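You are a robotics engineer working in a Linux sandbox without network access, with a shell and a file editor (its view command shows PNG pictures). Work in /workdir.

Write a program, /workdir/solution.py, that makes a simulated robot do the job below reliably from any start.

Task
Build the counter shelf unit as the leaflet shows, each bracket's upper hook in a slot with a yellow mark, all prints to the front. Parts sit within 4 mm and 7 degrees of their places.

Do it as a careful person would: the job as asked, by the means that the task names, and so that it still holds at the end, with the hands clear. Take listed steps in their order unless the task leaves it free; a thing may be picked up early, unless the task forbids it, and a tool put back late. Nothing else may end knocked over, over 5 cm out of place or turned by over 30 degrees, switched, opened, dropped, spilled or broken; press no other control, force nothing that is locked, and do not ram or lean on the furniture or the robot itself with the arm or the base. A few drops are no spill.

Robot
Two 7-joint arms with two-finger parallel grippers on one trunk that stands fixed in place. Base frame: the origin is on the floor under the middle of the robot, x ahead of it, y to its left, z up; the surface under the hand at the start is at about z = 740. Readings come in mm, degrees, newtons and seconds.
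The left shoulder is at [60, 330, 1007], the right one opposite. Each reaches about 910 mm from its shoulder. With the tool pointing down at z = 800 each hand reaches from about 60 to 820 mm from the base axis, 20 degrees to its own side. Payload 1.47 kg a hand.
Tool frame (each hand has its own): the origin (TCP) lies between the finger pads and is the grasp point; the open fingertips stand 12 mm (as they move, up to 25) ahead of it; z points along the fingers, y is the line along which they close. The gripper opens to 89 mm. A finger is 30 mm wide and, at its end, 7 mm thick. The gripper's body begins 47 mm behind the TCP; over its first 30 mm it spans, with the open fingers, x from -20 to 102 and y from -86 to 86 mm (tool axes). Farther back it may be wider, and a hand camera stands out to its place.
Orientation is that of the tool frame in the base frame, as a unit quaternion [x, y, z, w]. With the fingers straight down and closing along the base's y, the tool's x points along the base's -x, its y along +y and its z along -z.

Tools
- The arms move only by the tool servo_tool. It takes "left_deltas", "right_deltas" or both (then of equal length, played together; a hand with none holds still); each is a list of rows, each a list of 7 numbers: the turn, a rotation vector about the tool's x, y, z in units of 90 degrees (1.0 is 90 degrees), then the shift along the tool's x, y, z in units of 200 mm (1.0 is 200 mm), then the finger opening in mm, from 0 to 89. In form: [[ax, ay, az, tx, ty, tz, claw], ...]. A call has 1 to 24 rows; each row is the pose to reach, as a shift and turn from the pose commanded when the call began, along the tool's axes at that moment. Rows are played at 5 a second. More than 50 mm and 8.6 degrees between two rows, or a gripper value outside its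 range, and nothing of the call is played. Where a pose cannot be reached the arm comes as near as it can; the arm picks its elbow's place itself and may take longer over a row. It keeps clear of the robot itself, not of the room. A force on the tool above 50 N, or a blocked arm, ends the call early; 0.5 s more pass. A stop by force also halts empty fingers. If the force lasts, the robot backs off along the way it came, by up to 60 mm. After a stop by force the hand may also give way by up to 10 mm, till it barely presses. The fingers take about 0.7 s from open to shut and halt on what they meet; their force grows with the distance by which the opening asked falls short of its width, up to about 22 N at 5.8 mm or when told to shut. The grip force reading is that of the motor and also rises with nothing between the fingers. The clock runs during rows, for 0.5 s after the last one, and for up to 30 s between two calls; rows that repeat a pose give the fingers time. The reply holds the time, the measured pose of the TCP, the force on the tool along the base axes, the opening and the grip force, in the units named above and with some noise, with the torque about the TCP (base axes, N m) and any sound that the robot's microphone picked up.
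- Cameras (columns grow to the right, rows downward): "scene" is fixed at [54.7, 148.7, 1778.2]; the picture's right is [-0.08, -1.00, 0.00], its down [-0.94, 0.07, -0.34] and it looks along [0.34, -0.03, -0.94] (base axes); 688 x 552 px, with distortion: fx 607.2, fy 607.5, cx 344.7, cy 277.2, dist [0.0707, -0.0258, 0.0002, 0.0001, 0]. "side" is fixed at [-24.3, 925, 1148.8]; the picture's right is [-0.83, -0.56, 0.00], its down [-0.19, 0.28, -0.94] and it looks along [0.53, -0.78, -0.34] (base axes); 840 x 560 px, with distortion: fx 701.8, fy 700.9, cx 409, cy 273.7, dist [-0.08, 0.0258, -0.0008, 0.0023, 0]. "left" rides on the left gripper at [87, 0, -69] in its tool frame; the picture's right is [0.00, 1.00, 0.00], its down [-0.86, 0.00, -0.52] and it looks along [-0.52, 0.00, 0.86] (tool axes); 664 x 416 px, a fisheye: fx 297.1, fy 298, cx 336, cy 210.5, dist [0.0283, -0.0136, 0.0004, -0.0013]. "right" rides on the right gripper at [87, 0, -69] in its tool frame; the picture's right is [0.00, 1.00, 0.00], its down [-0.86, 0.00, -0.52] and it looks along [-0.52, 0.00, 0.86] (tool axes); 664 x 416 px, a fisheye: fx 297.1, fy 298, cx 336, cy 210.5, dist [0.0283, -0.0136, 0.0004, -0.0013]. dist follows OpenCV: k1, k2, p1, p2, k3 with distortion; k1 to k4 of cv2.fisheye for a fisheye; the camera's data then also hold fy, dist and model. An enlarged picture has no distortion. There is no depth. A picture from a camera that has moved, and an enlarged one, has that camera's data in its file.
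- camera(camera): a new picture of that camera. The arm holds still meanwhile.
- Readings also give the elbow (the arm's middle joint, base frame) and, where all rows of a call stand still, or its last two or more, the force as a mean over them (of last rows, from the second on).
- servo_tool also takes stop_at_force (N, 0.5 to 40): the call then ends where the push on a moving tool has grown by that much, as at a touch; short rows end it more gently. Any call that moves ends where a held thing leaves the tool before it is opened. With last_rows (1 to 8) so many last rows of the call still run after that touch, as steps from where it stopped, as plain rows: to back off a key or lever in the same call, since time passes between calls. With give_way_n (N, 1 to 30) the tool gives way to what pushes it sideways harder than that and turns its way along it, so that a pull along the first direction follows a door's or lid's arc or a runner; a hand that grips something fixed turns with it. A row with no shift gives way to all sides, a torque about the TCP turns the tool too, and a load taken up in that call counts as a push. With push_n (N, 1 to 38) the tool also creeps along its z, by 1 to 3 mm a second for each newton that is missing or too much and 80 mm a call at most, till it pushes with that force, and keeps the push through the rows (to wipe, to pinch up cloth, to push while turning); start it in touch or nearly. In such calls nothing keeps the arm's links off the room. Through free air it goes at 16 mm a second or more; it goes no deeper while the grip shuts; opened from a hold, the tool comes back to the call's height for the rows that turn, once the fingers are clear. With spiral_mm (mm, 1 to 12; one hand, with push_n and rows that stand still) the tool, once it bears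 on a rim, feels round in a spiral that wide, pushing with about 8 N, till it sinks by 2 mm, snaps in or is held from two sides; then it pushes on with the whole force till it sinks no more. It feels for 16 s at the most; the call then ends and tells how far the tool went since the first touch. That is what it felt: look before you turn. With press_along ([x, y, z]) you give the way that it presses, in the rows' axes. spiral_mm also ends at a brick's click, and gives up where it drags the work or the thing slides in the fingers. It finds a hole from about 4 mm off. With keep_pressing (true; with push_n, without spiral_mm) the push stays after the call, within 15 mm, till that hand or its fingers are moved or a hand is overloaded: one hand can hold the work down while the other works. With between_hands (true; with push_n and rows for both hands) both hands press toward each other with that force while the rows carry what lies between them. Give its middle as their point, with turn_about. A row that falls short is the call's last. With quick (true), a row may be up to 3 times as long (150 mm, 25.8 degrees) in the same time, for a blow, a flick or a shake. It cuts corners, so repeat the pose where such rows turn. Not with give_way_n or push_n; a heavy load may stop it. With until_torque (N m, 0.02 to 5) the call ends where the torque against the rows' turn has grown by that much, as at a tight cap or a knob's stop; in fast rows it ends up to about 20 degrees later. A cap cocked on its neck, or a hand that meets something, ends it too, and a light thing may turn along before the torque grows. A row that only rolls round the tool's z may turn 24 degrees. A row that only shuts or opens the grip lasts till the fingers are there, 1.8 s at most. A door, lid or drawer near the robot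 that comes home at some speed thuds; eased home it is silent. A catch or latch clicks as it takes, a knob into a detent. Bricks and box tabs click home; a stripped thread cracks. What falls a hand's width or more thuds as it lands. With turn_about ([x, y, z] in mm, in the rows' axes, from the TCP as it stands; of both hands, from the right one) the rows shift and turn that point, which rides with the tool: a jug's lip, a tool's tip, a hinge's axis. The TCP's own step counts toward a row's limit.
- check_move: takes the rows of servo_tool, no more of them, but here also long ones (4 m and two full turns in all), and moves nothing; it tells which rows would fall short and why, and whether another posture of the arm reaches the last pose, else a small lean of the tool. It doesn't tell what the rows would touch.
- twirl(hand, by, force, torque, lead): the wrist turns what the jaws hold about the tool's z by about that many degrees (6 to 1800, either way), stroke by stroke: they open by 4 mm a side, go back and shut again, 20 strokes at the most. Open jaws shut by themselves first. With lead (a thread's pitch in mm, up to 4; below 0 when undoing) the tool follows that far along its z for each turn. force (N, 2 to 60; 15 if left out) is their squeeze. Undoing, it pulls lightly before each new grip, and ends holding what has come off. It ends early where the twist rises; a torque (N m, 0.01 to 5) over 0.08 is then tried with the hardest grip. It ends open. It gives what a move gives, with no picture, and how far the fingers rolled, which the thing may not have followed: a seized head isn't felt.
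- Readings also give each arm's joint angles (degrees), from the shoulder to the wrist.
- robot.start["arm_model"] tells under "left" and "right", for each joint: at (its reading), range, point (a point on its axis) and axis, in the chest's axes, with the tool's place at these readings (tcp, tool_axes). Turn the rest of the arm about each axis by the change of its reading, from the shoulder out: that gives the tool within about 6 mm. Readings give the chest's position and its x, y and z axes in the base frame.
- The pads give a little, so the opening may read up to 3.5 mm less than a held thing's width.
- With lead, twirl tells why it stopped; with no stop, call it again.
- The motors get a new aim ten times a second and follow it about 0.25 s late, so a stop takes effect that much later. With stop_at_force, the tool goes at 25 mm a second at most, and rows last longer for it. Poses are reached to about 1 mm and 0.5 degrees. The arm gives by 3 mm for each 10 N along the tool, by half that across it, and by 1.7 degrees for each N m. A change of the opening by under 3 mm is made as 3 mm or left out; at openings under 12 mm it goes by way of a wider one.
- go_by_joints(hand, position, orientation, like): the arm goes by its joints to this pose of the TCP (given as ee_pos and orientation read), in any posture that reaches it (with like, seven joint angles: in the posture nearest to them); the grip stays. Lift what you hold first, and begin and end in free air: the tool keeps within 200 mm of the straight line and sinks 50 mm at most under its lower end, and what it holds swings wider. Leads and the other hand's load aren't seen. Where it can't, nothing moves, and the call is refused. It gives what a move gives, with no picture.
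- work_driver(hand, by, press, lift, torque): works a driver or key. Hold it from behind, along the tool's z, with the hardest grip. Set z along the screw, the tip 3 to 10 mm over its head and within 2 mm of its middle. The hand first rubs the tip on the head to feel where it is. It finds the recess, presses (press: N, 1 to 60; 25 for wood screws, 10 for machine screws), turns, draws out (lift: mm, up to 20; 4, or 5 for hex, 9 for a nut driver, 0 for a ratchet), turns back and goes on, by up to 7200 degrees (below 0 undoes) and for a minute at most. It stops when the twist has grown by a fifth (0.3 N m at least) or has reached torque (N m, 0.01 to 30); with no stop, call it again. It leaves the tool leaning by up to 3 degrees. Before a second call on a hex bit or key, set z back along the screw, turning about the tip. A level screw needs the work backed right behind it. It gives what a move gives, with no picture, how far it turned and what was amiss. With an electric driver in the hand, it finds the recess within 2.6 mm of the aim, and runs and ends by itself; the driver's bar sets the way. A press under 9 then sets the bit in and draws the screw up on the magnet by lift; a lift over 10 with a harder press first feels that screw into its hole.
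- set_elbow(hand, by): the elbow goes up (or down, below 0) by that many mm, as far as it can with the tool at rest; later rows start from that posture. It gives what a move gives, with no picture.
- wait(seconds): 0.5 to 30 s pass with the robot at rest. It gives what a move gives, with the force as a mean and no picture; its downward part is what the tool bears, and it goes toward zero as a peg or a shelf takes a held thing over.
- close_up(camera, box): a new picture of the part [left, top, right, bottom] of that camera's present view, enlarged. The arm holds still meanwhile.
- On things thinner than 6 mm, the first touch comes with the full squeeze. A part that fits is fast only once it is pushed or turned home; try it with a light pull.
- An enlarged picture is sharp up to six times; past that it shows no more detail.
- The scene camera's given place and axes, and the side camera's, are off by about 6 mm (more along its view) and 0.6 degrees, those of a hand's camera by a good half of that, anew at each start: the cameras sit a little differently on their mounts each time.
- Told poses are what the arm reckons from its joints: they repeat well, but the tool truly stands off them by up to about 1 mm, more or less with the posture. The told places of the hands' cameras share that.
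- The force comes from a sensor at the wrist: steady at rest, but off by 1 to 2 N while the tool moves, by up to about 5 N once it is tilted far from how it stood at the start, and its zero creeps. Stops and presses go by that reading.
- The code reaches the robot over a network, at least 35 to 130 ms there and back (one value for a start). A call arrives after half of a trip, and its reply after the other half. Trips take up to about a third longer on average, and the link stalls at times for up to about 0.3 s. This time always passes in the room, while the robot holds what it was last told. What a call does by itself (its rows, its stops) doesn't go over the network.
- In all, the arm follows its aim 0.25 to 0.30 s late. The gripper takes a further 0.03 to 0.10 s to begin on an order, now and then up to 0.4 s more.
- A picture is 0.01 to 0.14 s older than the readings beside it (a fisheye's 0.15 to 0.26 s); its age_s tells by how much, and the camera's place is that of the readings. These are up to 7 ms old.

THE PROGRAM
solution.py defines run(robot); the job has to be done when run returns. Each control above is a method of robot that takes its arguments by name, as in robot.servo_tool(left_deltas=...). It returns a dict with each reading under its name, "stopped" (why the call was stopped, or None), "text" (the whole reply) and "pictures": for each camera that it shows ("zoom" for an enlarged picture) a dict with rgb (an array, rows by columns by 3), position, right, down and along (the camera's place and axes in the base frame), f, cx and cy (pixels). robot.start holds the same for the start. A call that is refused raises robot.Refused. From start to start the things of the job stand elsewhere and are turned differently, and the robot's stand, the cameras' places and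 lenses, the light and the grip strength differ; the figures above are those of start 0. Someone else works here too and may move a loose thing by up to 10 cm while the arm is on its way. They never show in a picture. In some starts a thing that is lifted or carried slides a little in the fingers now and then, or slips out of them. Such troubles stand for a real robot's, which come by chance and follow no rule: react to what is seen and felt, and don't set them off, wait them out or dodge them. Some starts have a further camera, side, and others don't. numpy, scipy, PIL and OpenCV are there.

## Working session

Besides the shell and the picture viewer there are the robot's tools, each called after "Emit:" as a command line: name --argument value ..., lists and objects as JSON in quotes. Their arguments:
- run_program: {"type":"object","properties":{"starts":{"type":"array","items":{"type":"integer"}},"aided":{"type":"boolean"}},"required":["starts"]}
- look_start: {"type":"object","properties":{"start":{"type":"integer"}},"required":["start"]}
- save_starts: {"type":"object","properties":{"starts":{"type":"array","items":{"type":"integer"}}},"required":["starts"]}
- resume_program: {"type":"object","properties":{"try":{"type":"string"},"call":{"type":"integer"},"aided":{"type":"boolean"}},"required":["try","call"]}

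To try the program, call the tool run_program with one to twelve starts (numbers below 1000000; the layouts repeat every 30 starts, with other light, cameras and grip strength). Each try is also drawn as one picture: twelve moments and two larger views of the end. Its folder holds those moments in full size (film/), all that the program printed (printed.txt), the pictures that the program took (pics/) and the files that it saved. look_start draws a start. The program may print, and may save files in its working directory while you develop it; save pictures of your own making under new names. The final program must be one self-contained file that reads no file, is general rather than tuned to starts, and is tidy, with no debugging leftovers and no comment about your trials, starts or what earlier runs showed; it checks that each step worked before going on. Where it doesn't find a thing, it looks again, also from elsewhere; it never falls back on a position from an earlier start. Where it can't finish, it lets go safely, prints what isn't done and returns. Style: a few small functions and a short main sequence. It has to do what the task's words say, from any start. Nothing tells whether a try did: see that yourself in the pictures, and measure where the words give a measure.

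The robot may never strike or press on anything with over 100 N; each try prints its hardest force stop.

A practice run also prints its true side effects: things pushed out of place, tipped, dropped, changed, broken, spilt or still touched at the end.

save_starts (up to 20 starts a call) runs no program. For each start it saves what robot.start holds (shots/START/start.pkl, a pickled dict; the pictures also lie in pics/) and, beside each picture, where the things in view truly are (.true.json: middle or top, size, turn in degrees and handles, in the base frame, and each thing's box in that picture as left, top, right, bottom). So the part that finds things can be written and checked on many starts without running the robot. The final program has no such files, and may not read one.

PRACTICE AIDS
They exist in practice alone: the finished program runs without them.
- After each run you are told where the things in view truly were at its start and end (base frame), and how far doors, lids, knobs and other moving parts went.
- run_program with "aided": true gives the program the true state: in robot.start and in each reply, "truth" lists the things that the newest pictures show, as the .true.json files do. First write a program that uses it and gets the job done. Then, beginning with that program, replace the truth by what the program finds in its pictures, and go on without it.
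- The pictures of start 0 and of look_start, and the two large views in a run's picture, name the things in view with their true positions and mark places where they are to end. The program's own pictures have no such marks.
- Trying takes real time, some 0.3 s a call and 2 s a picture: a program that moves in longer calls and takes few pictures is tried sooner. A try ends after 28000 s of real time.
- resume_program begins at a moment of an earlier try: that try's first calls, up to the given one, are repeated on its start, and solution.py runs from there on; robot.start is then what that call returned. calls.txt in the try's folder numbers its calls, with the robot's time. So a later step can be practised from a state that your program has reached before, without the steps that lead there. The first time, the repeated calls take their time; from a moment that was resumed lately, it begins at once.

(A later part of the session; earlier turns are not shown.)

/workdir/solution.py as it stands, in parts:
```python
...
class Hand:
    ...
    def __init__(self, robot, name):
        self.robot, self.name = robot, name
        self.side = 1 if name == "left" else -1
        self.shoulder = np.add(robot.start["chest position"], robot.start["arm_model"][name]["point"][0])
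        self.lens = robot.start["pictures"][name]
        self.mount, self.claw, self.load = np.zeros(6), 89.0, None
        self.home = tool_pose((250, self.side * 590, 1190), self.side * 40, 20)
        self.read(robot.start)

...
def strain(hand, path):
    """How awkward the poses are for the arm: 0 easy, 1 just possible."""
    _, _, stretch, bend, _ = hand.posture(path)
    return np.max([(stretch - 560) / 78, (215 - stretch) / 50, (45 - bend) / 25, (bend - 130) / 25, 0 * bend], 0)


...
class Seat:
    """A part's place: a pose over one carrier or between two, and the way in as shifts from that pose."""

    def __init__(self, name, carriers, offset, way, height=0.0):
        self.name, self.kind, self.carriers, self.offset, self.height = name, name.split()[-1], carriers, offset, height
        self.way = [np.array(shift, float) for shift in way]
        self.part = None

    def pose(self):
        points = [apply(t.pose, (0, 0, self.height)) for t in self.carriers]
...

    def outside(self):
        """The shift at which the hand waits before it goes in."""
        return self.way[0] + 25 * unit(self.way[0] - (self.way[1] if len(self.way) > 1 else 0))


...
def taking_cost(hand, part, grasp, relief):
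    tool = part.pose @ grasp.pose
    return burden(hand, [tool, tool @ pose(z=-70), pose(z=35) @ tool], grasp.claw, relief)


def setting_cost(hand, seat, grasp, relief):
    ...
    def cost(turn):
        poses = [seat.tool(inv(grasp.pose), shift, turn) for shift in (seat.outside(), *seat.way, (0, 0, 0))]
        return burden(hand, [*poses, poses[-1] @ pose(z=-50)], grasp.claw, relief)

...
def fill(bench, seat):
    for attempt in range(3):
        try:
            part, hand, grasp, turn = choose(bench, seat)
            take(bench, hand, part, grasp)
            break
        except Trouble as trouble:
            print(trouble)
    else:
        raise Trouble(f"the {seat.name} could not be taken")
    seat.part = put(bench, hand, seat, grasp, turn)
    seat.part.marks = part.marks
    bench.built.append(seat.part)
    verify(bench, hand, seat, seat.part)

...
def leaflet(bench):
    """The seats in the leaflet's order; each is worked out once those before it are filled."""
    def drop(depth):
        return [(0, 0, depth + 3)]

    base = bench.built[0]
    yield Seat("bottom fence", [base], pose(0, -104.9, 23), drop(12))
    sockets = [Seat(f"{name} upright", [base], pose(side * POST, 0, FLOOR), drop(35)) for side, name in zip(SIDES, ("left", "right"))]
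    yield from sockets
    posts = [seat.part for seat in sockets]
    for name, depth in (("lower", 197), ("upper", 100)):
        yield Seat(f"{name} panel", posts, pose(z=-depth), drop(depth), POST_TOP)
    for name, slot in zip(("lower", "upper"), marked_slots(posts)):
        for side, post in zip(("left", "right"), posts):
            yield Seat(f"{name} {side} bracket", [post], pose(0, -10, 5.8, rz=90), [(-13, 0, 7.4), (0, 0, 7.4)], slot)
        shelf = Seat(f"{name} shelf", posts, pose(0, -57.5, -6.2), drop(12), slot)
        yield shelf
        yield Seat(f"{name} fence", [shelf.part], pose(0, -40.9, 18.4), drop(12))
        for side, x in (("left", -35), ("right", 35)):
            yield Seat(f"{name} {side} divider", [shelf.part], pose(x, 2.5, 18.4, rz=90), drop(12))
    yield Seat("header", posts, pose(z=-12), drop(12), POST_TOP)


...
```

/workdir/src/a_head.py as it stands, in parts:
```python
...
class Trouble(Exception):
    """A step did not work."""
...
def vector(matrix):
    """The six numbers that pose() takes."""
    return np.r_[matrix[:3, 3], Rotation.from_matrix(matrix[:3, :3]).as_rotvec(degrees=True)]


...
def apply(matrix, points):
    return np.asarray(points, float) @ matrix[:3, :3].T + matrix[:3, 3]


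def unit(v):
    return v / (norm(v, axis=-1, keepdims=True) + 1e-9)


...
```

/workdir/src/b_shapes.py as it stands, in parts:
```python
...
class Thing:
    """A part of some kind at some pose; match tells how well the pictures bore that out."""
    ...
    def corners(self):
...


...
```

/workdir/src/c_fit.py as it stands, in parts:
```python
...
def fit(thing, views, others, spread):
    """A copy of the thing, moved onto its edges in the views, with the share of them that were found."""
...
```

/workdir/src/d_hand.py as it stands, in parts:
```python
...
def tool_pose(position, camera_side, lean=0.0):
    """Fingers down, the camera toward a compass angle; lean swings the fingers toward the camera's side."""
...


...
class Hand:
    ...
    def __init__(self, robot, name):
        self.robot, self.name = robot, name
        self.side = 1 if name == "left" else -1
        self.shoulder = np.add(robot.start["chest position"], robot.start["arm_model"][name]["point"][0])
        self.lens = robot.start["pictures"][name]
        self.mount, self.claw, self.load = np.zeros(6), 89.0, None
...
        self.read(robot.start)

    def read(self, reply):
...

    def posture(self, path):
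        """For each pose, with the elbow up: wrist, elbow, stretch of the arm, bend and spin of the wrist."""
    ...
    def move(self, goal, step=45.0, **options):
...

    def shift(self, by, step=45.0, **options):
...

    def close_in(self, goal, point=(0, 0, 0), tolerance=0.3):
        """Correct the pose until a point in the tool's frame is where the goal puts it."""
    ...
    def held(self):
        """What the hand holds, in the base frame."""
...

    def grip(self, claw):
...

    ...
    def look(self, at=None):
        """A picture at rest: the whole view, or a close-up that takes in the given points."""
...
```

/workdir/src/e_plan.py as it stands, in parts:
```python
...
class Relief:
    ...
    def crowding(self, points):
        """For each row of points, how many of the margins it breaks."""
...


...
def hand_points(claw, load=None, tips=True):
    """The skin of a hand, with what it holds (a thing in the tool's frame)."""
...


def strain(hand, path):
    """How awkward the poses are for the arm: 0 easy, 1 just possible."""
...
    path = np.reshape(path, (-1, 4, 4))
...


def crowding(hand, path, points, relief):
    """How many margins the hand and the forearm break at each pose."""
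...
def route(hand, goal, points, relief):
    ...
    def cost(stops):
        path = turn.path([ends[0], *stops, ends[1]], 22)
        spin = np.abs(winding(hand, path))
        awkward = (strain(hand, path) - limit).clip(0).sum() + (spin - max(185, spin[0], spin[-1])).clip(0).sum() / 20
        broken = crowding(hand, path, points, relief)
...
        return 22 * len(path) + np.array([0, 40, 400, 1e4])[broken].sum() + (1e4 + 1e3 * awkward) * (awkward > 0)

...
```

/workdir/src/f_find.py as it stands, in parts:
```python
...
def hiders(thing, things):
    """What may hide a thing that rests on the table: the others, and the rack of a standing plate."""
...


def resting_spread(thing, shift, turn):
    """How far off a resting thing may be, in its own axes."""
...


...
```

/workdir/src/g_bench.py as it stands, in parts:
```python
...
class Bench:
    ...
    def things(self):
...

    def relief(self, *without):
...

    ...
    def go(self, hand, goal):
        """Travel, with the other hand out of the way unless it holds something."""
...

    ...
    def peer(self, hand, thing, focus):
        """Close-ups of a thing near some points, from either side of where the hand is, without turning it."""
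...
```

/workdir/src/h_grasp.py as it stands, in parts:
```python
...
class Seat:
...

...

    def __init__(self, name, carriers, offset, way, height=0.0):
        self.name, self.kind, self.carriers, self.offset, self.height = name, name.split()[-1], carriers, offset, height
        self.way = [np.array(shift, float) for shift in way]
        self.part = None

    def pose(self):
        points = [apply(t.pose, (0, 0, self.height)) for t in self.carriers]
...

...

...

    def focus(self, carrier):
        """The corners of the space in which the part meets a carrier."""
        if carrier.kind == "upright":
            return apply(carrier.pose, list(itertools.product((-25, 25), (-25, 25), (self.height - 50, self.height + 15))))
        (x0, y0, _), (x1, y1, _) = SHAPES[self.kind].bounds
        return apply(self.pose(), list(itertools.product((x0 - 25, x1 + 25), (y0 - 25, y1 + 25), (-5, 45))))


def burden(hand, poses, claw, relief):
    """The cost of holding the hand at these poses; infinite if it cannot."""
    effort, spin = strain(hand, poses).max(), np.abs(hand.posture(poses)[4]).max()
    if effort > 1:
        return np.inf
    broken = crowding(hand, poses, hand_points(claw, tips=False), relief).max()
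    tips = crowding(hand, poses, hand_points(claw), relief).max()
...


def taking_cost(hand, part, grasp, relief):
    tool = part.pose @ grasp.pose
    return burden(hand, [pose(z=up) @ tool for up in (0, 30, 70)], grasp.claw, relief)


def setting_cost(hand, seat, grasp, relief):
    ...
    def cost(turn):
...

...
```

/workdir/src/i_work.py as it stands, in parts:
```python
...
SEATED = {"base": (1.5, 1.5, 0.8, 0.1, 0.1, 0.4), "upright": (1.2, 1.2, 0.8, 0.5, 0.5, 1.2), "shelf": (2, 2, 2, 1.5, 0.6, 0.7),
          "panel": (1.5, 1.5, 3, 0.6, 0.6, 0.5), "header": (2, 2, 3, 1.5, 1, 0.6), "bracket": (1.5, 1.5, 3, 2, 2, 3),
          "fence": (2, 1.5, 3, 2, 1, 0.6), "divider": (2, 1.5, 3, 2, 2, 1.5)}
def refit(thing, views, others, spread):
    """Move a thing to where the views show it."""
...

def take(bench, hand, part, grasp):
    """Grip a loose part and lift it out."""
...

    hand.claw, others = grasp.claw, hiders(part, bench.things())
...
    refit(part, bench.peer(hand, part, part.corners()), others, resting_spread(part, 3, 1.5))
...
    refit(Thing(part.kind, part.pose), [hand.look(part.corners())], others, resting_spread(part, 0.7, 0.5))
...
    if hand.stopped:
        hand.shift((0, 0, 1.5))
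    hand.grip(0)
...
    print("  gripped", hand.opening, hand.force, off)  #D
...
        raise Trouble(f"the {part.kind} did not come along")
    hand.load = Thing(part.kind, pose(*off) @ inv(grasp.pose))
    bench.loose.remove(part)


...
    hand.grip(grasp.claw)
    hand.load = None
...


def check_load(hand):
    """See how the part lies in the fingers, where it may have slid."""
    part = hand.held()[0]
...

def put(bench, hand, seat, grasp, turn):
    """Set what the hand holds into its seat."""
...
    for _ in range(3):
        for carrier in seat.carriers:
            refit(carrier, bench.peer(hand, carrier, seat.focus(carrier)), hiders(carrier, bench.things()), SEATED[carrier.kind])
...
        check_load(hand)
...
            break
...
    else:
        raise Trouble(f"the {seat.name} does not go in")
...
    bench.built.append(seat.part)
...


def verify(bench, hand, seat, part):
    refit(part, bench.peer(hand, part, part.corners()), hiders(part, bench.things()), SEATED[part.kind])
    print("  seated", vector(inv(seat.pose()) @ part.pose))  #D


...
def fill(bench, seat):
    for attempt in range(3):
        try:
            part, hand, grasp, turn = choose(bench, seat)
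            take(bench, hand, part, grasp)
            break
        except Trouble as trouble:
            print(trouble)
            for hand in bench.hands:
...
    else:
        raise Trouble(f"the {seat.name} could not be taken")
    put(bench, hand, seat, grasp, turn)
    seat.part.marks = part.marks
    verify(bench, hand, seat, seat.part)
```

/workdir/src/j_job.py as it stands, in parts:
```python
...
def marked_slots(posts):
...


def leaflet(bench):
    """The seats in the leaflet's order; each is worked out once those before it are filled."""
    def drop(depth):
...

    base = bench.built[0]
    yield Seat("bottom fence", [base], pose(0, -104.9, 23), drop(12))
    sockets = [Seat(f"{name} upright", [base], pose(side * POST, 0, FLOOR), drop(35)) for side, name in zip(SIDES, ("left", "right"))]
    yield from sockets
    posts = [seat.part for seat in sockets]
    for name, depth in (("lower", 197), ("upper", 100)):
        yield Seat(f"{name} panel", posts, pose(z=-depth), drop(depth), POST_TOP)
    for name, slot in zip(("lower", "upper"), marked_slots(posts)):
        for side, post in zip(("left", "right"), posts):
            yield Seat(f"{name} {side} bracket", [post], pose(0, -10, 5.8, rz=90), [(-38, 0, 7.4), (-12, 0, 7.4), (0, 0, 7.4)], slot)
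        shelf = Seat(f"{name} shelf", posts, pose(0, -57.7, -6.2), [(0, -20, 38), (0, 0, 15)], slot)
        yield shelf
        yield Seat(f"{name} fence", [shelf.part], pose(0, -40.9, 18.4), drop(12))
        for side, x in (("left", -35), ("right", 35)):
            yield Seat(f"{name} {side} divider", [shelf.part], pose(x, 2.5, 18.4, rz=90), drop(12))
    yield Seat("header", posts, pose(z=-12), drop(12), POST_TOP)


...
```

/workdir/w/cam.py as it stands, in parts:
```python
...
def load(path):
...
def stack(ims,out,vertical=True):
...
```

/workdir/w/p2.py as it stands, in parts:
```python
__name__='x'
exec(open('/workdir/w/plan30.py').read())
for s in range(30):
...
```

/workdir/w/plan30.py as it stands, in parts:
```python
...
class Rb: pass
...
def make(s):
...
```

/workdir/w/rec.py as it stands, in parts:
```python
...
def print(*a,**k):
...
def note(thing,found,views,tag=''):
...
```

Emit:
resume_program --try "020_start19" --call 428

```text
start 19: the program ran to its end; ended at 762 s after 54 calls; force stops 0; side effects: none; picture: runs/021_start19/film.png
truly, at the start (base frame, mm): shelf base middle [525.0, 108.0, 761.0], turned -82.0 degrees; slotted upright middle [622.0, -103.0, 856.0], turned 127.0 degrees; back panel middle [407.0, -153.0, 794.0], turned -88.0 degrees; slotted upright middle [642.0, 31.0, 856.0], turned -5.0 degrees; back panel middle [462.0, -151.0, 794.0], turned -88.0 degrees; shelf bracket middle [303.0, 221.0, 765.0], turned -91.0 degrees; shelf divider middle [316.0, 253.0, 764.0], turned -1.0 degrees; shelf bracket middle [301.0, 159.0, 765.0], turned -91.0 degrees; shelf divider middle [315.0, 191.0, 764.0], turned -1.0 degrees; metal shelf middle [304.0, 405.0, 757.0], turned -86.0 degrees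; price fence middle [312.0, -156.0, 761.0], turned -88.0 degrees; shelf bracket middle [300.0, 97.0, 765.0], turned -91.0 degrees; shelf divider middle [313.0, 129.0, 764.0], turned -1.0 degrees; shelf bracket middle [298.0, 35.0, 765.0], turned -91.0 degrees; shelf divider middle [312.0, 67.0, 764.0], turned -1.0 degrees; metal shelf middle [464.0, 377.0, 757.0], turned -93.0 degrees
truly, at the end (base frame, mm): shelf base middle [525.0, 108.0, 761.0], turned -82.0 degrees; slotted upright middle [586.0, 10.0, 864.0], turned -83.0 degrees; back panel middle [573.0, 114.0, 928.0], turned 98.0 degrees; slotted upright middle [559.0, 218.0, 864.0], turned -82.0 degrees; back panel middle [573.0, 114.0, 831.0], turned -82.0 degrees; shelf bracket middle [303.0, 221.0, 765.0], turned -91.0 degrees; shelf divider middle [316.0, 253.0, 764.0], turned -1.0 degrees; shelf bracket middle [301.0, 159.0, 765.0], turned -91.0 degrees; shelf divider middle [315.0, 191.0, 764.0], turned -1.0 degrees; metal shelf middle [304.0, 405.0, 757.0], turned -86.0 degrees; price fence middle [469.0, 100.0, 778.0], turned -82.0 degrees; shelf bracket middle [300.0, 97.0, 765.0], turned -91.0 degrees; shelf divider middle [313.0, 129.0, 764.0], turned -1.0 degrees; shelf bracket middle [298.0, 35.0, 765.0], turned -91.0 degrees; shelf divider middle [312.0, 67.0, 764.0], turned -1.0 degrees; metal shelf middle [464.0, 377.0, 757.0], turned -93.0 degrees
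```

```bash
cd /workdir; cat runs/021*/log.txt
```

```text
[-78.2, -23.0, 149.7, 107.9, -8.6, 50.7, -89.1] [261.1  184.4  877.9   16.57 161.06  -2.3 ]
[10.64 39.93 49.52 -3.37 -1.92 -9.77]
right hand would fall short: row 1 (row 1: the arm would meet the other arm; short by 63.0 mm and 10.0 degrees; no clear posture reaches the last pose from here; it does with the tool turned by [-10.0, 11.0, -4.0] degrees about the base axes)
[ 9.7  41.96 82.44 -3.37 -1.92 -9.77]
right hand would fall short: row 1 (row 1: the arm would meet the other arm; short by 90.0 mm and 10.0 degrees; no clear posture reaches the last pose from here; it does with the tool turned by [-10.0, 11.0, -4.0] degrees about the base axes)
time: 709.4
left_ee_pos: [250.5, 589.5, 1190.3]
left_orientation: [0.926, 0.334, 0.166, -0.061]
left_force: [-0.2, 0.5, 0.2]
left_ft_torque: [-0.07, -0.03, -0.02]
left_opening: 22.8
left_finger_force: 0.1
left_joint angles: [-72.9, -42.4, 7.8, 121.4, 14.2, 82.4, -26.2]
left_elbow: [19.9, 176.0, 1259.1]
right_ee_pos: [261.4, 186.1, 876.7]
right_orientation: [0.101, 0.982, -0.014, 0.157]
right_force: [0.3, -0.3, 0.8]
right_ft_torque: [0.06, 0.08, -0.01]
right_opening: 15.6
right_finger_force: 0.0
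right_joint angles: [-78.3, -23.3, 149.8, 107.5, -8.4, 50.7, -89.2]
right_elbow: [54.1, -169.8, 1258.1]
right hand out of reach, approached as far as the arm can: row 1 (row 1: the arm would meet the other arm; short by 14.0 mm and 2.0 degrees)
right joints allow a turn about the tool's z of: [90.0, 0.0]
chest position: [0.1, -0.0, 1006.9]
chest axes: [[1.0, 0.0, 0.0], [0.0, 1.0, 0.0], [0.0, 0.0, 1.0]]
{} 3
[0. 0. 3.] [0. 0. 3.] [-0.  0.  0.]
[0. 0. 6.] [0. 0. 6.] [-0.  0.  0.]
[0. 0. 9.] [0. 0. 9.] [-0.  0.  0.]
[ 0.  0. 12.] [ 0.  0. 12.] [-0.  0.  0.]
[ 0.  0. 15.] [ 0.  0. 15.] [-0.  0.  0.]
[ 0.  0. 18.] [ 0.  0. 18.] [-0.  0.  0.]
[ 0.  0. 21.] [ 0.  0. 21.] [-0.  0.  0.]
[ 0.  0. 24.] [ 0.  0. 24.] [-0.  0.  0.]
{'stop_at_force': 4} 3
[0. 0. 3.] [0. 0. 3.] [-0.  0.  0.]
[0. 0. 6.] [0. 0. 6.] [-0.  0.  0.]
[0. 0. 9.] [0. 0. 9.] [-0.  0.  0.]
[ 0.  0. 12.] [ 0.  0. 12.] [-0.  0.  0.]
[ 0.  0. 15.] [ 0.  0. 15.] [-0.  0.  0.]
[ 0.  0. 18.] [ 0.  0. 18.] [-0.  0.  0.]
[ 0.  0. 21.] [ 0.  0. 21.] [-0.  0.  0.]
[ 0.  0. 24.] [ 0.  0. 24.] [-0.  0.  0.]
0.2 [0. 0. 0.]
0.2 [0. 0. 0.]
0.2 [0. 0. 0.]
0.2 [0. 0. 0.]
0.2 [0. 0. 0.]
-0.2 [0. 0. 0.]
-0.2 [0. 0. 0.]
-0.2 [ 0.42 -0.49 -0.03]
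-0.2 [ 0.7  -0.87 -0.23]
-0.2 [ 0.7  -0.87 -0.23]
-0.2 [ 0.04 -1.43  0.09]
0.6 [ 0.64 -0.55 -0.32]
-0.6 [ 0.15 -1.35  0.05]
1 [0.26 0.15 0.02]
-1 [ 0.07 -1.14 -0.03]
calls 54 sim 761.8 real 33 cpu 0
```

```bash
cd /workdir; python3 - <<'EOF'
def sub(f,a,b):
    s=open(f).read(); assert a in s,(f,a); open(f,'w').write(s.replace(a,b))
sub('src/d_hand.py','self.home = tool_pose((250, self.side * 590, 1190), self.side * 40, 20)','self.home = tool_pose((400, self.side * 640, 1180), self.side * 40, 5)\n        self.shunned = []')
sub('src/e_plan.py','''    _, _, stretch, bend, _ = hand.posture(path)
    return np.max([(stretch - 560) / 78, (215 - stretch) / 50, (45 - bend) / 25, (bend - 130) / 25, 0 * bend], 0)''',
'''    wrist, _, stretch, bend, _ = hand.posture(path)
    path = np.reshape(path, (-1, 4, 4))
    links = np.stack([wrist, *(path[:, :3, 3] - back * path[:, :3, 2] for back in (80, 247))])
    gap = norm(links[..., :2] - hand.shoulder[:2] * [1, -1], axis=-1).min(0)
    return np.max([(stretch - 560) / 78, (215 - stretch) / 50, (45 - bend) / 25, (bend - 130) / 25, (260 - gap) / 60, 0 * gap], 0)''')
sub('src/e_plan.py','''        broken = crowding(hand, path, points, relief)
        return 22''','''        broken = crowding(hand, path, points, relief)
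        broken[0] = min(broken[0], 2)
        return 22''')
sub('src/h_grasp.py','''    return np.inf if tips == 3 else 3 * effort ** 3 + (0, 0.2, 1.5, 9)[broken] + max(0, spin - 150) / 30''',
'''    shun = sum(5 * np.exp(-norm(vector(inv(bad) @ poses[0]) / [90, 90, 90, 20, 20, 20]) ** 2) for bad in hand.shunned)
    return np.inf if tips == 3 else 3 * effort ** 3 + (0, 0.2, 1.5, 9)[broken] + max(0, spin - 150) / 30 + shun''')
sub('src/h_grasp.py','[tool, tool @ pose(z=-70), pose(z=35) @ tool]','[pose(z=up) @ tool for up in (0, 30, 70)]')
sub('src/h_grasp.py','''        poses = [seat.tool(inv(grasp.pose), shift, turn) for shift in (seat.outside(), *seat.way, (0, 0, 0))]
        return burden(hand, [*poses, poses[-1] @ pose(z=-50)], grasp.claw, relief)''','''        shifts = (0, 0, 0), *seat.way, (0, 0, 45)
        return burden(hand, [seat.tool(inv(grasp.pose), shift, turn) for shift in shifts], grasp.claw, relief)''')
s=open('src/h_grasp.py').read(); a=s.index('    def outside(self):'); b=s.index('def burden(')
s=s[:a].rstrip()+'\n\n\n'+s[b:]
s=s.replace('''"""A part's place: a pose over one carrier or between two, and the way in as shifts from that pose."""''','''"""A part's place: a pose over one carrier or between two.

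    The way in is a list of shifts from that pose: where the hand waits, the mouth, and any corners."""''')
open('src/h_grasp.py','w').write(s)
sub('src/j_job.py','return [(0, 0, depth + 3)]','return [(0, 0, depth + 28), (0, 0, depth + 3)]')
sub('src/j_job.py','[(-13, 0, 7.4), (0, 0, 7.4)]','[(-38, 0, 7.4), (-12, 0, 7.4), (0, 0, 7.4)]')
sub('src/j_job.py','pose(0, -57.5, -6.2), drop(12), slot','pose(0, -57.7, -6.2), [(0, -20, 38), (0, 0, 15)], slot')

s=open('src/i_work.py').read()
a=s.index('def take('); b=s.index('def verify(')
s=s[:a]+'''def take(bench, hand, part, grasp):
    """Grip a loose part and lift it out."""
    def tool(up):
        return pose(z=up) @ part.pose @ grasp.pose

    hand.claw, others = grasp.claw, hiders(part, bench.things())
    bench.go(hand, tool(70))
    refit(part, bench.peer(hand, part, part.corners()), others, resting_spread(part, 3, 1.5))
    hand.close_in(tool(grasp.depth + 15))
    refit(Thing(part.kind, part.pose), [hand.look(part.corners())], others, resting_spread(part, 0.7, 0.5))
    if hand.move(tool(4), 4, stop_at_force=6):
        hand.move(tool(0), 2, stop_at_force=5)
    if norm(hand.pose[:3, 3] - tool(0)[:3, 3]) > 4:
        let_go(bench, hand, grasp)
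        raise Trouble(f"the fingers did not get round the {part.kind}")
    if hand.stopped:
        hand.shift((0, 0, 1.5))
    hand.grip(0)
    off = vector(inv(hand.pose) @ tool(0)) * [1, 0, 1, 0, 1, 0]
    print("  gripped", hand.opening, hand.force, off)  #D
    gripped = abs(hand.opening - grasp.width) < min(3, grasp.width / 2)
    if not (gripped and hand.shift((0, 0, 20), 4, stop_at_force=15) and hand.shift((0, 0, 30), 10)):
        let_go(bench, hand, grasp)
        raise Trouble(f"the {part.kind} did not come along")
    hand.load = Thing(part.kind, pose(*off) @ inv(grasp.pose))
    bench.loose.remove(part)


def let_go(bench, hand, grasp):
    """Open the fingers and rise until the hand is clear."""
    hand.grip(grasp.claw)
    hand.load = None
    rises = grasp.depth + np.arange(25, 140, 10)
    poses = [pose(z=up) @ hand.pose for up in rises]
    merit = crowding(hand, poses, hand_points(hand.claw), bench.relief()).clip(1) + 5 * (strain(hand, poses) > 1)
    hand.move(poses[merit.argmin()], 5, stop_at_force=12)


def check_load(hand):
    """See how the part lies in the fingers, where it may have slid."""
    part = hand.held()[0]
    view = hand.look(part.corners())
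    view.blocks = view.blocks[:1]
    found = fit(part, [view], [], (1.0, 0.2, 4, 0.3, 1, 0.3))
    note(part, found, [view], "held")  #D
    if hand.opening < 1:
        hand.load = None
        raise Trouble(f"the {part.kind} slipped from the fingers")


def line_up(hand, seat, turn):
    """Close in on the mouth of a seat in short steps, each of which takes out some of the sideways error."""
    lead, out = hand.load.pose[:3, 3], unit(seat.way[0] - seat.way[1])
    hand.close_in(seat.tool(hand.load.pose, seat.way[1] + 14 * out, turn), lead)
    for gap in (10, 7, 4.5, 2, 0):
        off = seat.way[1] + gap * out - seat.reached(hand)
        hand.shift(seat.pose()[:3, :3] @ (0.45 * off + 0.55 * (off @ out) * out), 1.5, stop_at_force=4)
        print("   at", seat.reached(hand))  #D
        if hand.stopped:
            break


def feel_in(hand, seat):
    """Follow the seat's way in by touch; whether the part got home.  If not, it is drawn out again."""
    trail, stops = [hand.pose], [*seat.way[1:], np.array([0, 0, -4.0])]
    for last, stop in zip(stops, stops[1:]):
        way, length = unit(stop - last), (stop - seat.reached(hand)) @ unit(stop - last)
        if hand.shift(seat.pose()[:3, :3] @ way * min(length, 12), 1.2, stop_at_force=4) and length > 12:
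            hand.shift(seat.pose()[:3, :3] @ way * (length - 12), 4 if length > 40 else 1.5, stop_at_force=7)
        print("  felt", stop, "at", seat.reached(hand), hand.force)  #D
        if (stop - seat.reached(hand)) @ way > (8 if stop[2] < 0 else 2.5):
            for earlier in trail[::-1]:
                hand.move(earlier, 4, stop_at_force=15)
            return False
        trail.append(hand.pose)
    return True


def put(bench, hand, seat, grasp, turn):
    """Set what the hand holds into its seat."""
    bench.go(hand, seat.tool(hand.load.pose, seat.way[0], turn))
    for _ in range(3):
        for carrier in seat.carriers:
            refit(carrier, bench.peer(hand, carrier, seat.focus(carrier)), hiders(carrier, bench.things()), SEATED[carrier.kind])
        hand.close_in(seat.tool(hand.load.pose, seat.way[0], turn), tolerance=1.5)
        check_load(hand)
        line_up(hand, seat, turn)
        if feel_in(hand, seat):
            break
        hand.move(seat.tool(hand.load.pose, seat.way[0], turn), 10)
    else:
        raise Trouble(f"the {seat.name} does not go in")
    seat.part = Thing(seat.kind, seat.pose())
    bench.built.append(seat.part)
    let_go(bench, hand, grasp)


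'''+s[b:]
s=s.replace('''        except Trouble as trouble:
            print(trouble)
''','''        except Trouble as trouble:
            print(trouble)
            for hand in bench.hands:
                hand.shunned.append(hand.pose)
''').replace('''    seat.part = put(bench, hand, seat, grasp, turn)
    seat.part.marks = part.marks
    bench.built.append(seat.part)
''','''    put(bench, hand, seat, grasp, turn)
    seat.part.marks = part.marks
''')
open('src/i_work.py','w').write(s)
sub('src/h_grasp.py','''    def focus(self, carrier):''','''    def reached(self, hand):
        """The shift from the seat at which the hand holds its load."""
        return apply(inv(self.pose()), hand.held()[0].pose[:3, 3])

    def focus(self, carrier):''')
sub('w/plan30.py','def marked_slots(b,p): return 104,192','def marked_slots(p): return 104,192')
EOF
(python3 w/plan30.py 0,1,3,7,13,18 > pics/p1.txt &  python3 w/plan30.py 2,19,21,22,25,26 > pics/p2.txt; wait); cat pics/p1.txt pics/p2.txt; ./b.sh dev
```

```text
0 8  fL0 uR1 uL2 pL5 pL0 bR1 bL3 sL3 fL0 dL0 dL1 bR0 bL1 sL1 fL0 dL1 dL1 hdr['0', '0'] 38s
1 -180  fL0 uL1 uR1 pL5 pL0 bL2 bL2 sL3 fL0 dL0 dL1 bL1 bR1 sL1 fL0 dL1 dL1 hdr['0', '0'] 75s
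3 -6  fL1 uL0 uL3 pL5 pL0 bR1 bR2 sL2 fL0 dR0 dL1 bR0 bR2 sL1 fL0 dL0 dL1 hdr['0', '0'] 44s
7 6  fL0 uR1 uL3 pL7 pL0 bR1 bR3 sL1 fL0 dL0 dL1 bR0 bL1 sL0 fL0 dL0 dL1 hdr['0', '0'] 35s
13 3  fL1 uL0 uL1 pR5 pL0 bR1 bR2 sL4 fL0 dR0 dR1 bR0 bL1 sL1 fL0 dR0 dL0 hdr['0', '0'] 59s
18 -35  fL0 uL2 uL2 pL5 pL0 bR2 bL2 sL2 fL0 dL0 dL1 bL1 bL2 sL0 fL0 dL0 dL1 hdr['0', 'inf'] 27s
2 -92  fL0 uL0 uL1 pL5 pL0 bL5 bR1 sL4 fL0 dL1 dR1 bL1 bR0 sL1 fL0 dL1 dL1 hdr['0', '0'] 35s
19 -82  fL0 uL1 uR1 pL5 pL0 bR1 bR2 sL3 fL0 dL0 dR0 bL1 bR1 sL1 fL0 dL0 dR0 hdr['0', '0'] 84s
21 -179  fL0 uL1 uR0 pL5 pL0 bL2 bR2 sL4 fL0 dL1 dR0 bL1 bR0 sL1 fL0 dL0 dL0 hdr['0', '0'] 42s
22 62  fL0 uR1 uL1 pL3 pL0 bR2 bL4 sL3 fL0 dL0 dL0 bR1 bL1 sL1 fL0 dL0 dL0 hdr['0', '0'] 24s
25 -179  fL0 uL1 uR1 pL5 pL0 bL2 bL2 sL2 fL0 dL0 dL1 bL3 bL1 sL0 fL0 dL0 dL0 hdr['0', '0'] 30s
26 20  fL0 uL0 uR3 pL5 pL1 bR1 bL3 sR3 fL0 dR0 dL1 bR0 bL1 sL0 fL0 dL0 dL0 hdr['0', '0'] 38s
1286 solution.py
```

```bash
cd /workdir && ls src w runs | head -100 && wc -l src/* solution.py
```

```text
runs:
003_start0
004_start2
005_start2
006_start2
007_start2
008_start2
009_start2
010_start2
011_start0
011_start1
011_start4
011_start5
012_start2
013_start1
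013_start2
014_start2
015_start30
015_start33
015_start37
015_start43
015_start44
015_start48
015_start51
015_start52
015_start53
015_start58
016_start2
016_start30
016_start43
016_start58
017_start0
018_start12
018_start19
018_start2
018_start5
019_start12
019_start19
019_start2
019_start5
020_start12
020_start19
020_start2
020_start5
021_start19

src:
a_head.py
b_shapes.py
c_fit.py
d_hand.py
e_plan.py
f_find.py
g_bench.py
h_grasp.py
i_work.py
j_job.py

w:
aid.py
ba.py
cam.py
d_base.py
d_base2.py
d_base3.py
d_shelf.py
dev.py
dims.py
e1.py
e2.py
e3.py
e4.py
e5.py
e6.py
g1.py
lg.sh
m.py
m1.png
m1.py
m2.png
mont.py
p1.py
p2.py
plan30.py
rec.py
st.py
t1.py
t2.py
t3.py
top0.png
top1.png
vf.py
x1.py
x2.py
x3.py
x4.py
x5.py
x6.py
xlib.py
    60 src/a_head.py
   137 src/b_shapes.py
   180 src/c_fit.py
   133 src/d_hand.py
   109 src/e_plan.py
   177 src/f_find.py
   140 src/g_bench.py
   100 src/h_grasp.py
   166 src/i_work.py
    42 src/j_job.py
  1286 solution.py
  2530 total
```

```bash
cd /workdir && cat src/a_head.py src/b_shapes.py
```

```text
"""Build the counter shelf unit of the leaflet.

Every part is found with the hand cameras by fitting its edges, taken, carried along a
checked path, felt into its place and looked at again.  Lengths are in mm, angles in degrees.
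Poses are 4 x 4 matrices; a part's own x runs along it, y to its back and z up.
"""
import functools
import itertools

import cv2
import numpy as np
from numpy.linalg import inv, norm
from scipy.optimize import least_squares
from scipy.spatial.transform import Rotation

TABLE = 740.0
RANDOM = np.random.default_rng(0)


class Trouble(Exception):
    """A step did not work."""


# ---------------------------------------------------------------- poses

def pose(x=0.0, y=0.0, z=0.0, rx=0.0, ry=0.0, rz=0.0):
    """A shift and a rotation vector as a matrix."""
    matrix = np.eye(4)
    matrix[:3, :3] = cv2.Rodrigues(np.radians([rx, ry, rz]))[0]
    matrix[:3, 3] = x, y, z
    return matrix


def vector(matrix):
    """The six numbers that pose() takes."""
    return np.r_[matrix[:3, 3], Rotation.from_matrix(matrix[:3, :3]).as_rotvec(degrees=True)]


def frame(origin, axes):
    matrix = np.eye(4)
    matrix[:3, :3] = np.transpose(axes)
    matrix[:3, 3] = origin
    return matrix


def apply(matrix, points):
    return np.asarray(points, float) @ matrix[:3, :3].T + matrix[:3, 3]


def unit(v):
    return v / (norm(v, axis=-1, keepdims=True) + 1e-9)


def heading(v):
    return np.degrees(np.arctan2(v[1], v[0]))


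def wrapped(angle):
    return (angle + 180) % 360 - 180


# ---------------------------------------------------------------- shapes

def box(x, y, z):
    """A box from its three ranges; a single number is a range about zero."""
    return np.transpose([(-r, r) if np.isscalar(r) else sorted(r) for r in (x, y, z)]).astype(float)


def loop(*corners):
    return [(a, b) for a, b in zip(corners, corners[1:] + corners[:1])]


def rim(x, y, z):
    """The edges of a level rectangle."""
    (x0, y0, _), (x1, y1, _) = box(x, y, 0)
    return loop((x0, y0, z), (x1, y0, z), (x1, y1, z), (x0, y1, z))


def wires(x, y, z):
    """The twelve edges of a box."""
    low, high = rim(x, y, z[0]), rim(x, y, z[1])
    return low + high + [(a[0], b[0]) for a, b in zip(low, high)]


def about(middle, half):
    return middle - half, middle + half


def plate(outline, half):
    """The edges of an upright plate with an outline in x and z."""
    faces = [loop(*[(x, y, z) for x, z in outline]) for y in (-half, half)]
    return faces[0] + faces[1] + [(a[0], b[0]) for a, b in zip(*faces)]


class Shape:
    """Boxes that hide and obstruct, and edges, cut into short pieces, that show in pictures."""

    def __init__(self, blocks=(), boxes=(), edges=(), piece=3.0):
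        self.boxes = np.array([box(*b) for b in (*blocks, *boxes)])
        pieces = []
        for a, b in [*edges, *(e for block in blocks for e in wires(*block))]:
            stops = np.linspace(a, b, max(1, round(norm(np.subtract(b, a)) / piece)) + 1)
            pieces += zip(stops[:-1], stops[1:])
        self.edges = np.array(pieces)
        self.bounds = np.array([self.boxes[:, 0].min(0), self.boxes[:, 1].max(0)])


class Thing:
    """A part of some kind at some pose; match tells how well the pictures bore that out."""

    def __init__(self, kind, place):
        self.kind, self.shape, self.pose = kind, SHAPES[kind], place
        self.match, self.inspected, self.marks = 0.0, False, np.zeros(len(SLOTS))

    def middle(self):
        return apply(self.pose, self.shape.bounds.mean(0))

    def corners(self):
        return apply(self.pose, list(itertools.product(*self.shape.bounds.T)))


def fingertip(opening):
    return 25.5 - 13 * (opening / 89) ** 2


def finger_boxes(opening):
    """The fingers and the palm in the tool's frame."""
    tip, gap = fingertip(opening), opening / 2
    links = [(15.5, gap, 7.5, (tip - 40, tip)), (8, gap, 14, (tip - 40, tip - 9)), (15, gap, 19, (tip - 50, tip - 39)),
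             (13, 0.6 * gap, 0.4 * gap + 32, (-47, tip - 48)), (7, gap, 59 - 0.38 * gap, (-75, tip - 57))]
    return np.array([box(27, 51, (-77, -46))]
                    + [box(x, (s * y, s * (y + thick)), z) for x, y, thick, z in links for s in SIDES])


CAMERA = frame((87, 0, -69), [(0, 1, 0), (-0.8555, 0, -0.5178), (-0.5178, 0, 0.8555)])
POST, POST_TOP, FLOOR = 105.0, 232.0, 8.0       # sockets from the middle, an upright's length, a socket's floor
SLOTS = 60.0 + 22.0 * np.arange(8)              # the slots' middles over an upright's foot
SIDES = (-1, 1)
BRACKET = [(-87.5, 0), (-7.5, 0), (-5.3, -2.2), (-5.3, -6), (0, -6), (0, -7), (7, -7), (9, -9), (9, -19.3),
           (3.5, -19.3), (3.5, -13.8), (0, -13.8), (0, -29), (7, -29), (9, -31), (9, -41.3), (3.5, -41.3),
           (3.5, -35.8), (0, -35.8), (0, -41.8), (-12, -41.8), (-87.5, -12)]


def channel(x, y, floor):
    """Boxes and edges of a funnel-mouthed channel with the given outer ranges."""
    (x0, y0, _), (x1, y1, _) = box(x, y, 0)
    mouth = floor + 15.6
    slot = rim((x0 + 3.4, x1 - 3.4), (y0 + 3.4, y1 - 3.4), mouth - 3)
    walls = [(x, (y0, y0 + 1)), (x, (y1 - 1, y1)), ((x0, x0 + 1), y), ((x1 - 1, x1), y)]
    return [(x, y, (floor, mouth - 3))] + [(*wall, (floor, mouth)) for wall in walls], rim(x, y, mouth) + slot


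def base_shape():
    boxes, edges = channel(99.8, about(-104.9, 5.15), 19.2)
    blocks = [(90, 7.7, (3, 43))] + [(about(s * POST, 14.85), 14.85, (3, 43)) for s in SIDES]
    edges += rim(124.6, (-112.5, -17.4), 19) + [e for s in SIDES for e in rim(about(s * POST, 10.2), 10.2, 43)]
    return Shape(blocks, boxes + [(124.6, (-112.5, -17.4), (0, 19)), (125, (-114, 16), (0, 3))], edges)


def upright_shape():
    lips = [((s * 10, s * 17), (t * 2.4, t * 5), (40, POST_TOP)) for s in SIDES for t in SIDES]
    slots = [e for z in SLOTS for e in loop(*[(x, -10, z + h) for x, h in ((-2.5, -8), (2.5, -8), (2.5, 8), (-2.5, 8))])]
    return Shape([(10, 10, (0, POST_TOP)), *lips], edges=rim(7.35, 7.35, POST_TOP) + slots, piece=4.0)


def shelf_shape():
    boxes, edges = [(111.4, 45.8, (0, 14.6))], []
    for x, y in [(99.8, (-45.8, -36))] + [(about(s * 35, 5.05), (-36, 41)) for s in SIDES]:
        boxes, edges = (a + b for a, b in zip((boxes, edges), channel(x, y, 14.5)))
    edges += [((s * 111.4, -45.8, 0), (s * 111.4, 45.8, 0)) for s in SIDES] + rim(111.4, 45.8, 14.6)
    return Shape([(99.9, (42.9, 45.9), (14.6, 33.8))], boxes, edges)


def header_shape():
    feet = [(about(s * POST, r), r, z) for s in SIDES for r, z in ((10, (12, 17)), (6.5, (0, 12)))]
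    return Shape([(120, 2, (17, 72)), *feet])


def leaflet_shape():
    """An A3 sheet that leans back by 30 degrees, with the lines between its pictures."""
    def spot(x, up):
        return x, up * 0.5, up * 0.866

    edges = [(spot(x, 17), spot(x, 273)) for x in (-200, -100, 0, 100, 200)]
    edges += [(spot(-200, up), spot(200, up)) for up in (17, 102, 188, 273)]
    edges += loop(spot(-210, 8), spot(210, 8), spot(210, 305), spot(-210, 305))
    return Shape((), [(210, (up * 0.5 + 1, 155), (0, up * 0.866)) for up in range(20, 310, 15)], edges, 12.0)


SHAPES = {
    "leaflet": leaflet_shape(), "rack": Shape([(2000, 2000, (0, 22))], piece=4000),
    "base": base_shape(), "upright": upright_shape(), "shelf": shelf_shape(), "header": header_shape(),
    "fence": Shape([(94.5, 1.5, (0, 30))]), "panel": Shape([(93.5, 1.5, (0, 97))]), "divider": Shape([(33, 1.5, (0, 40))], piece=2.0),
    "bracket": Shape(edges=plate(BRACKET, 1.5), piece=2.0, boxes=[
        ((x, -5.3), 1.5, (z, 0)) for x, z in ((-87.5, -12), (-68, -19.5), (-49, -27), (-30, -34.5))]
        + [((-12, 0), 1.5, (-41.8, -6)), ((0, 9), 1.5, (-19.3, -7)), ((0, 9), 1.5, (-41.3, -29))]),
}
```

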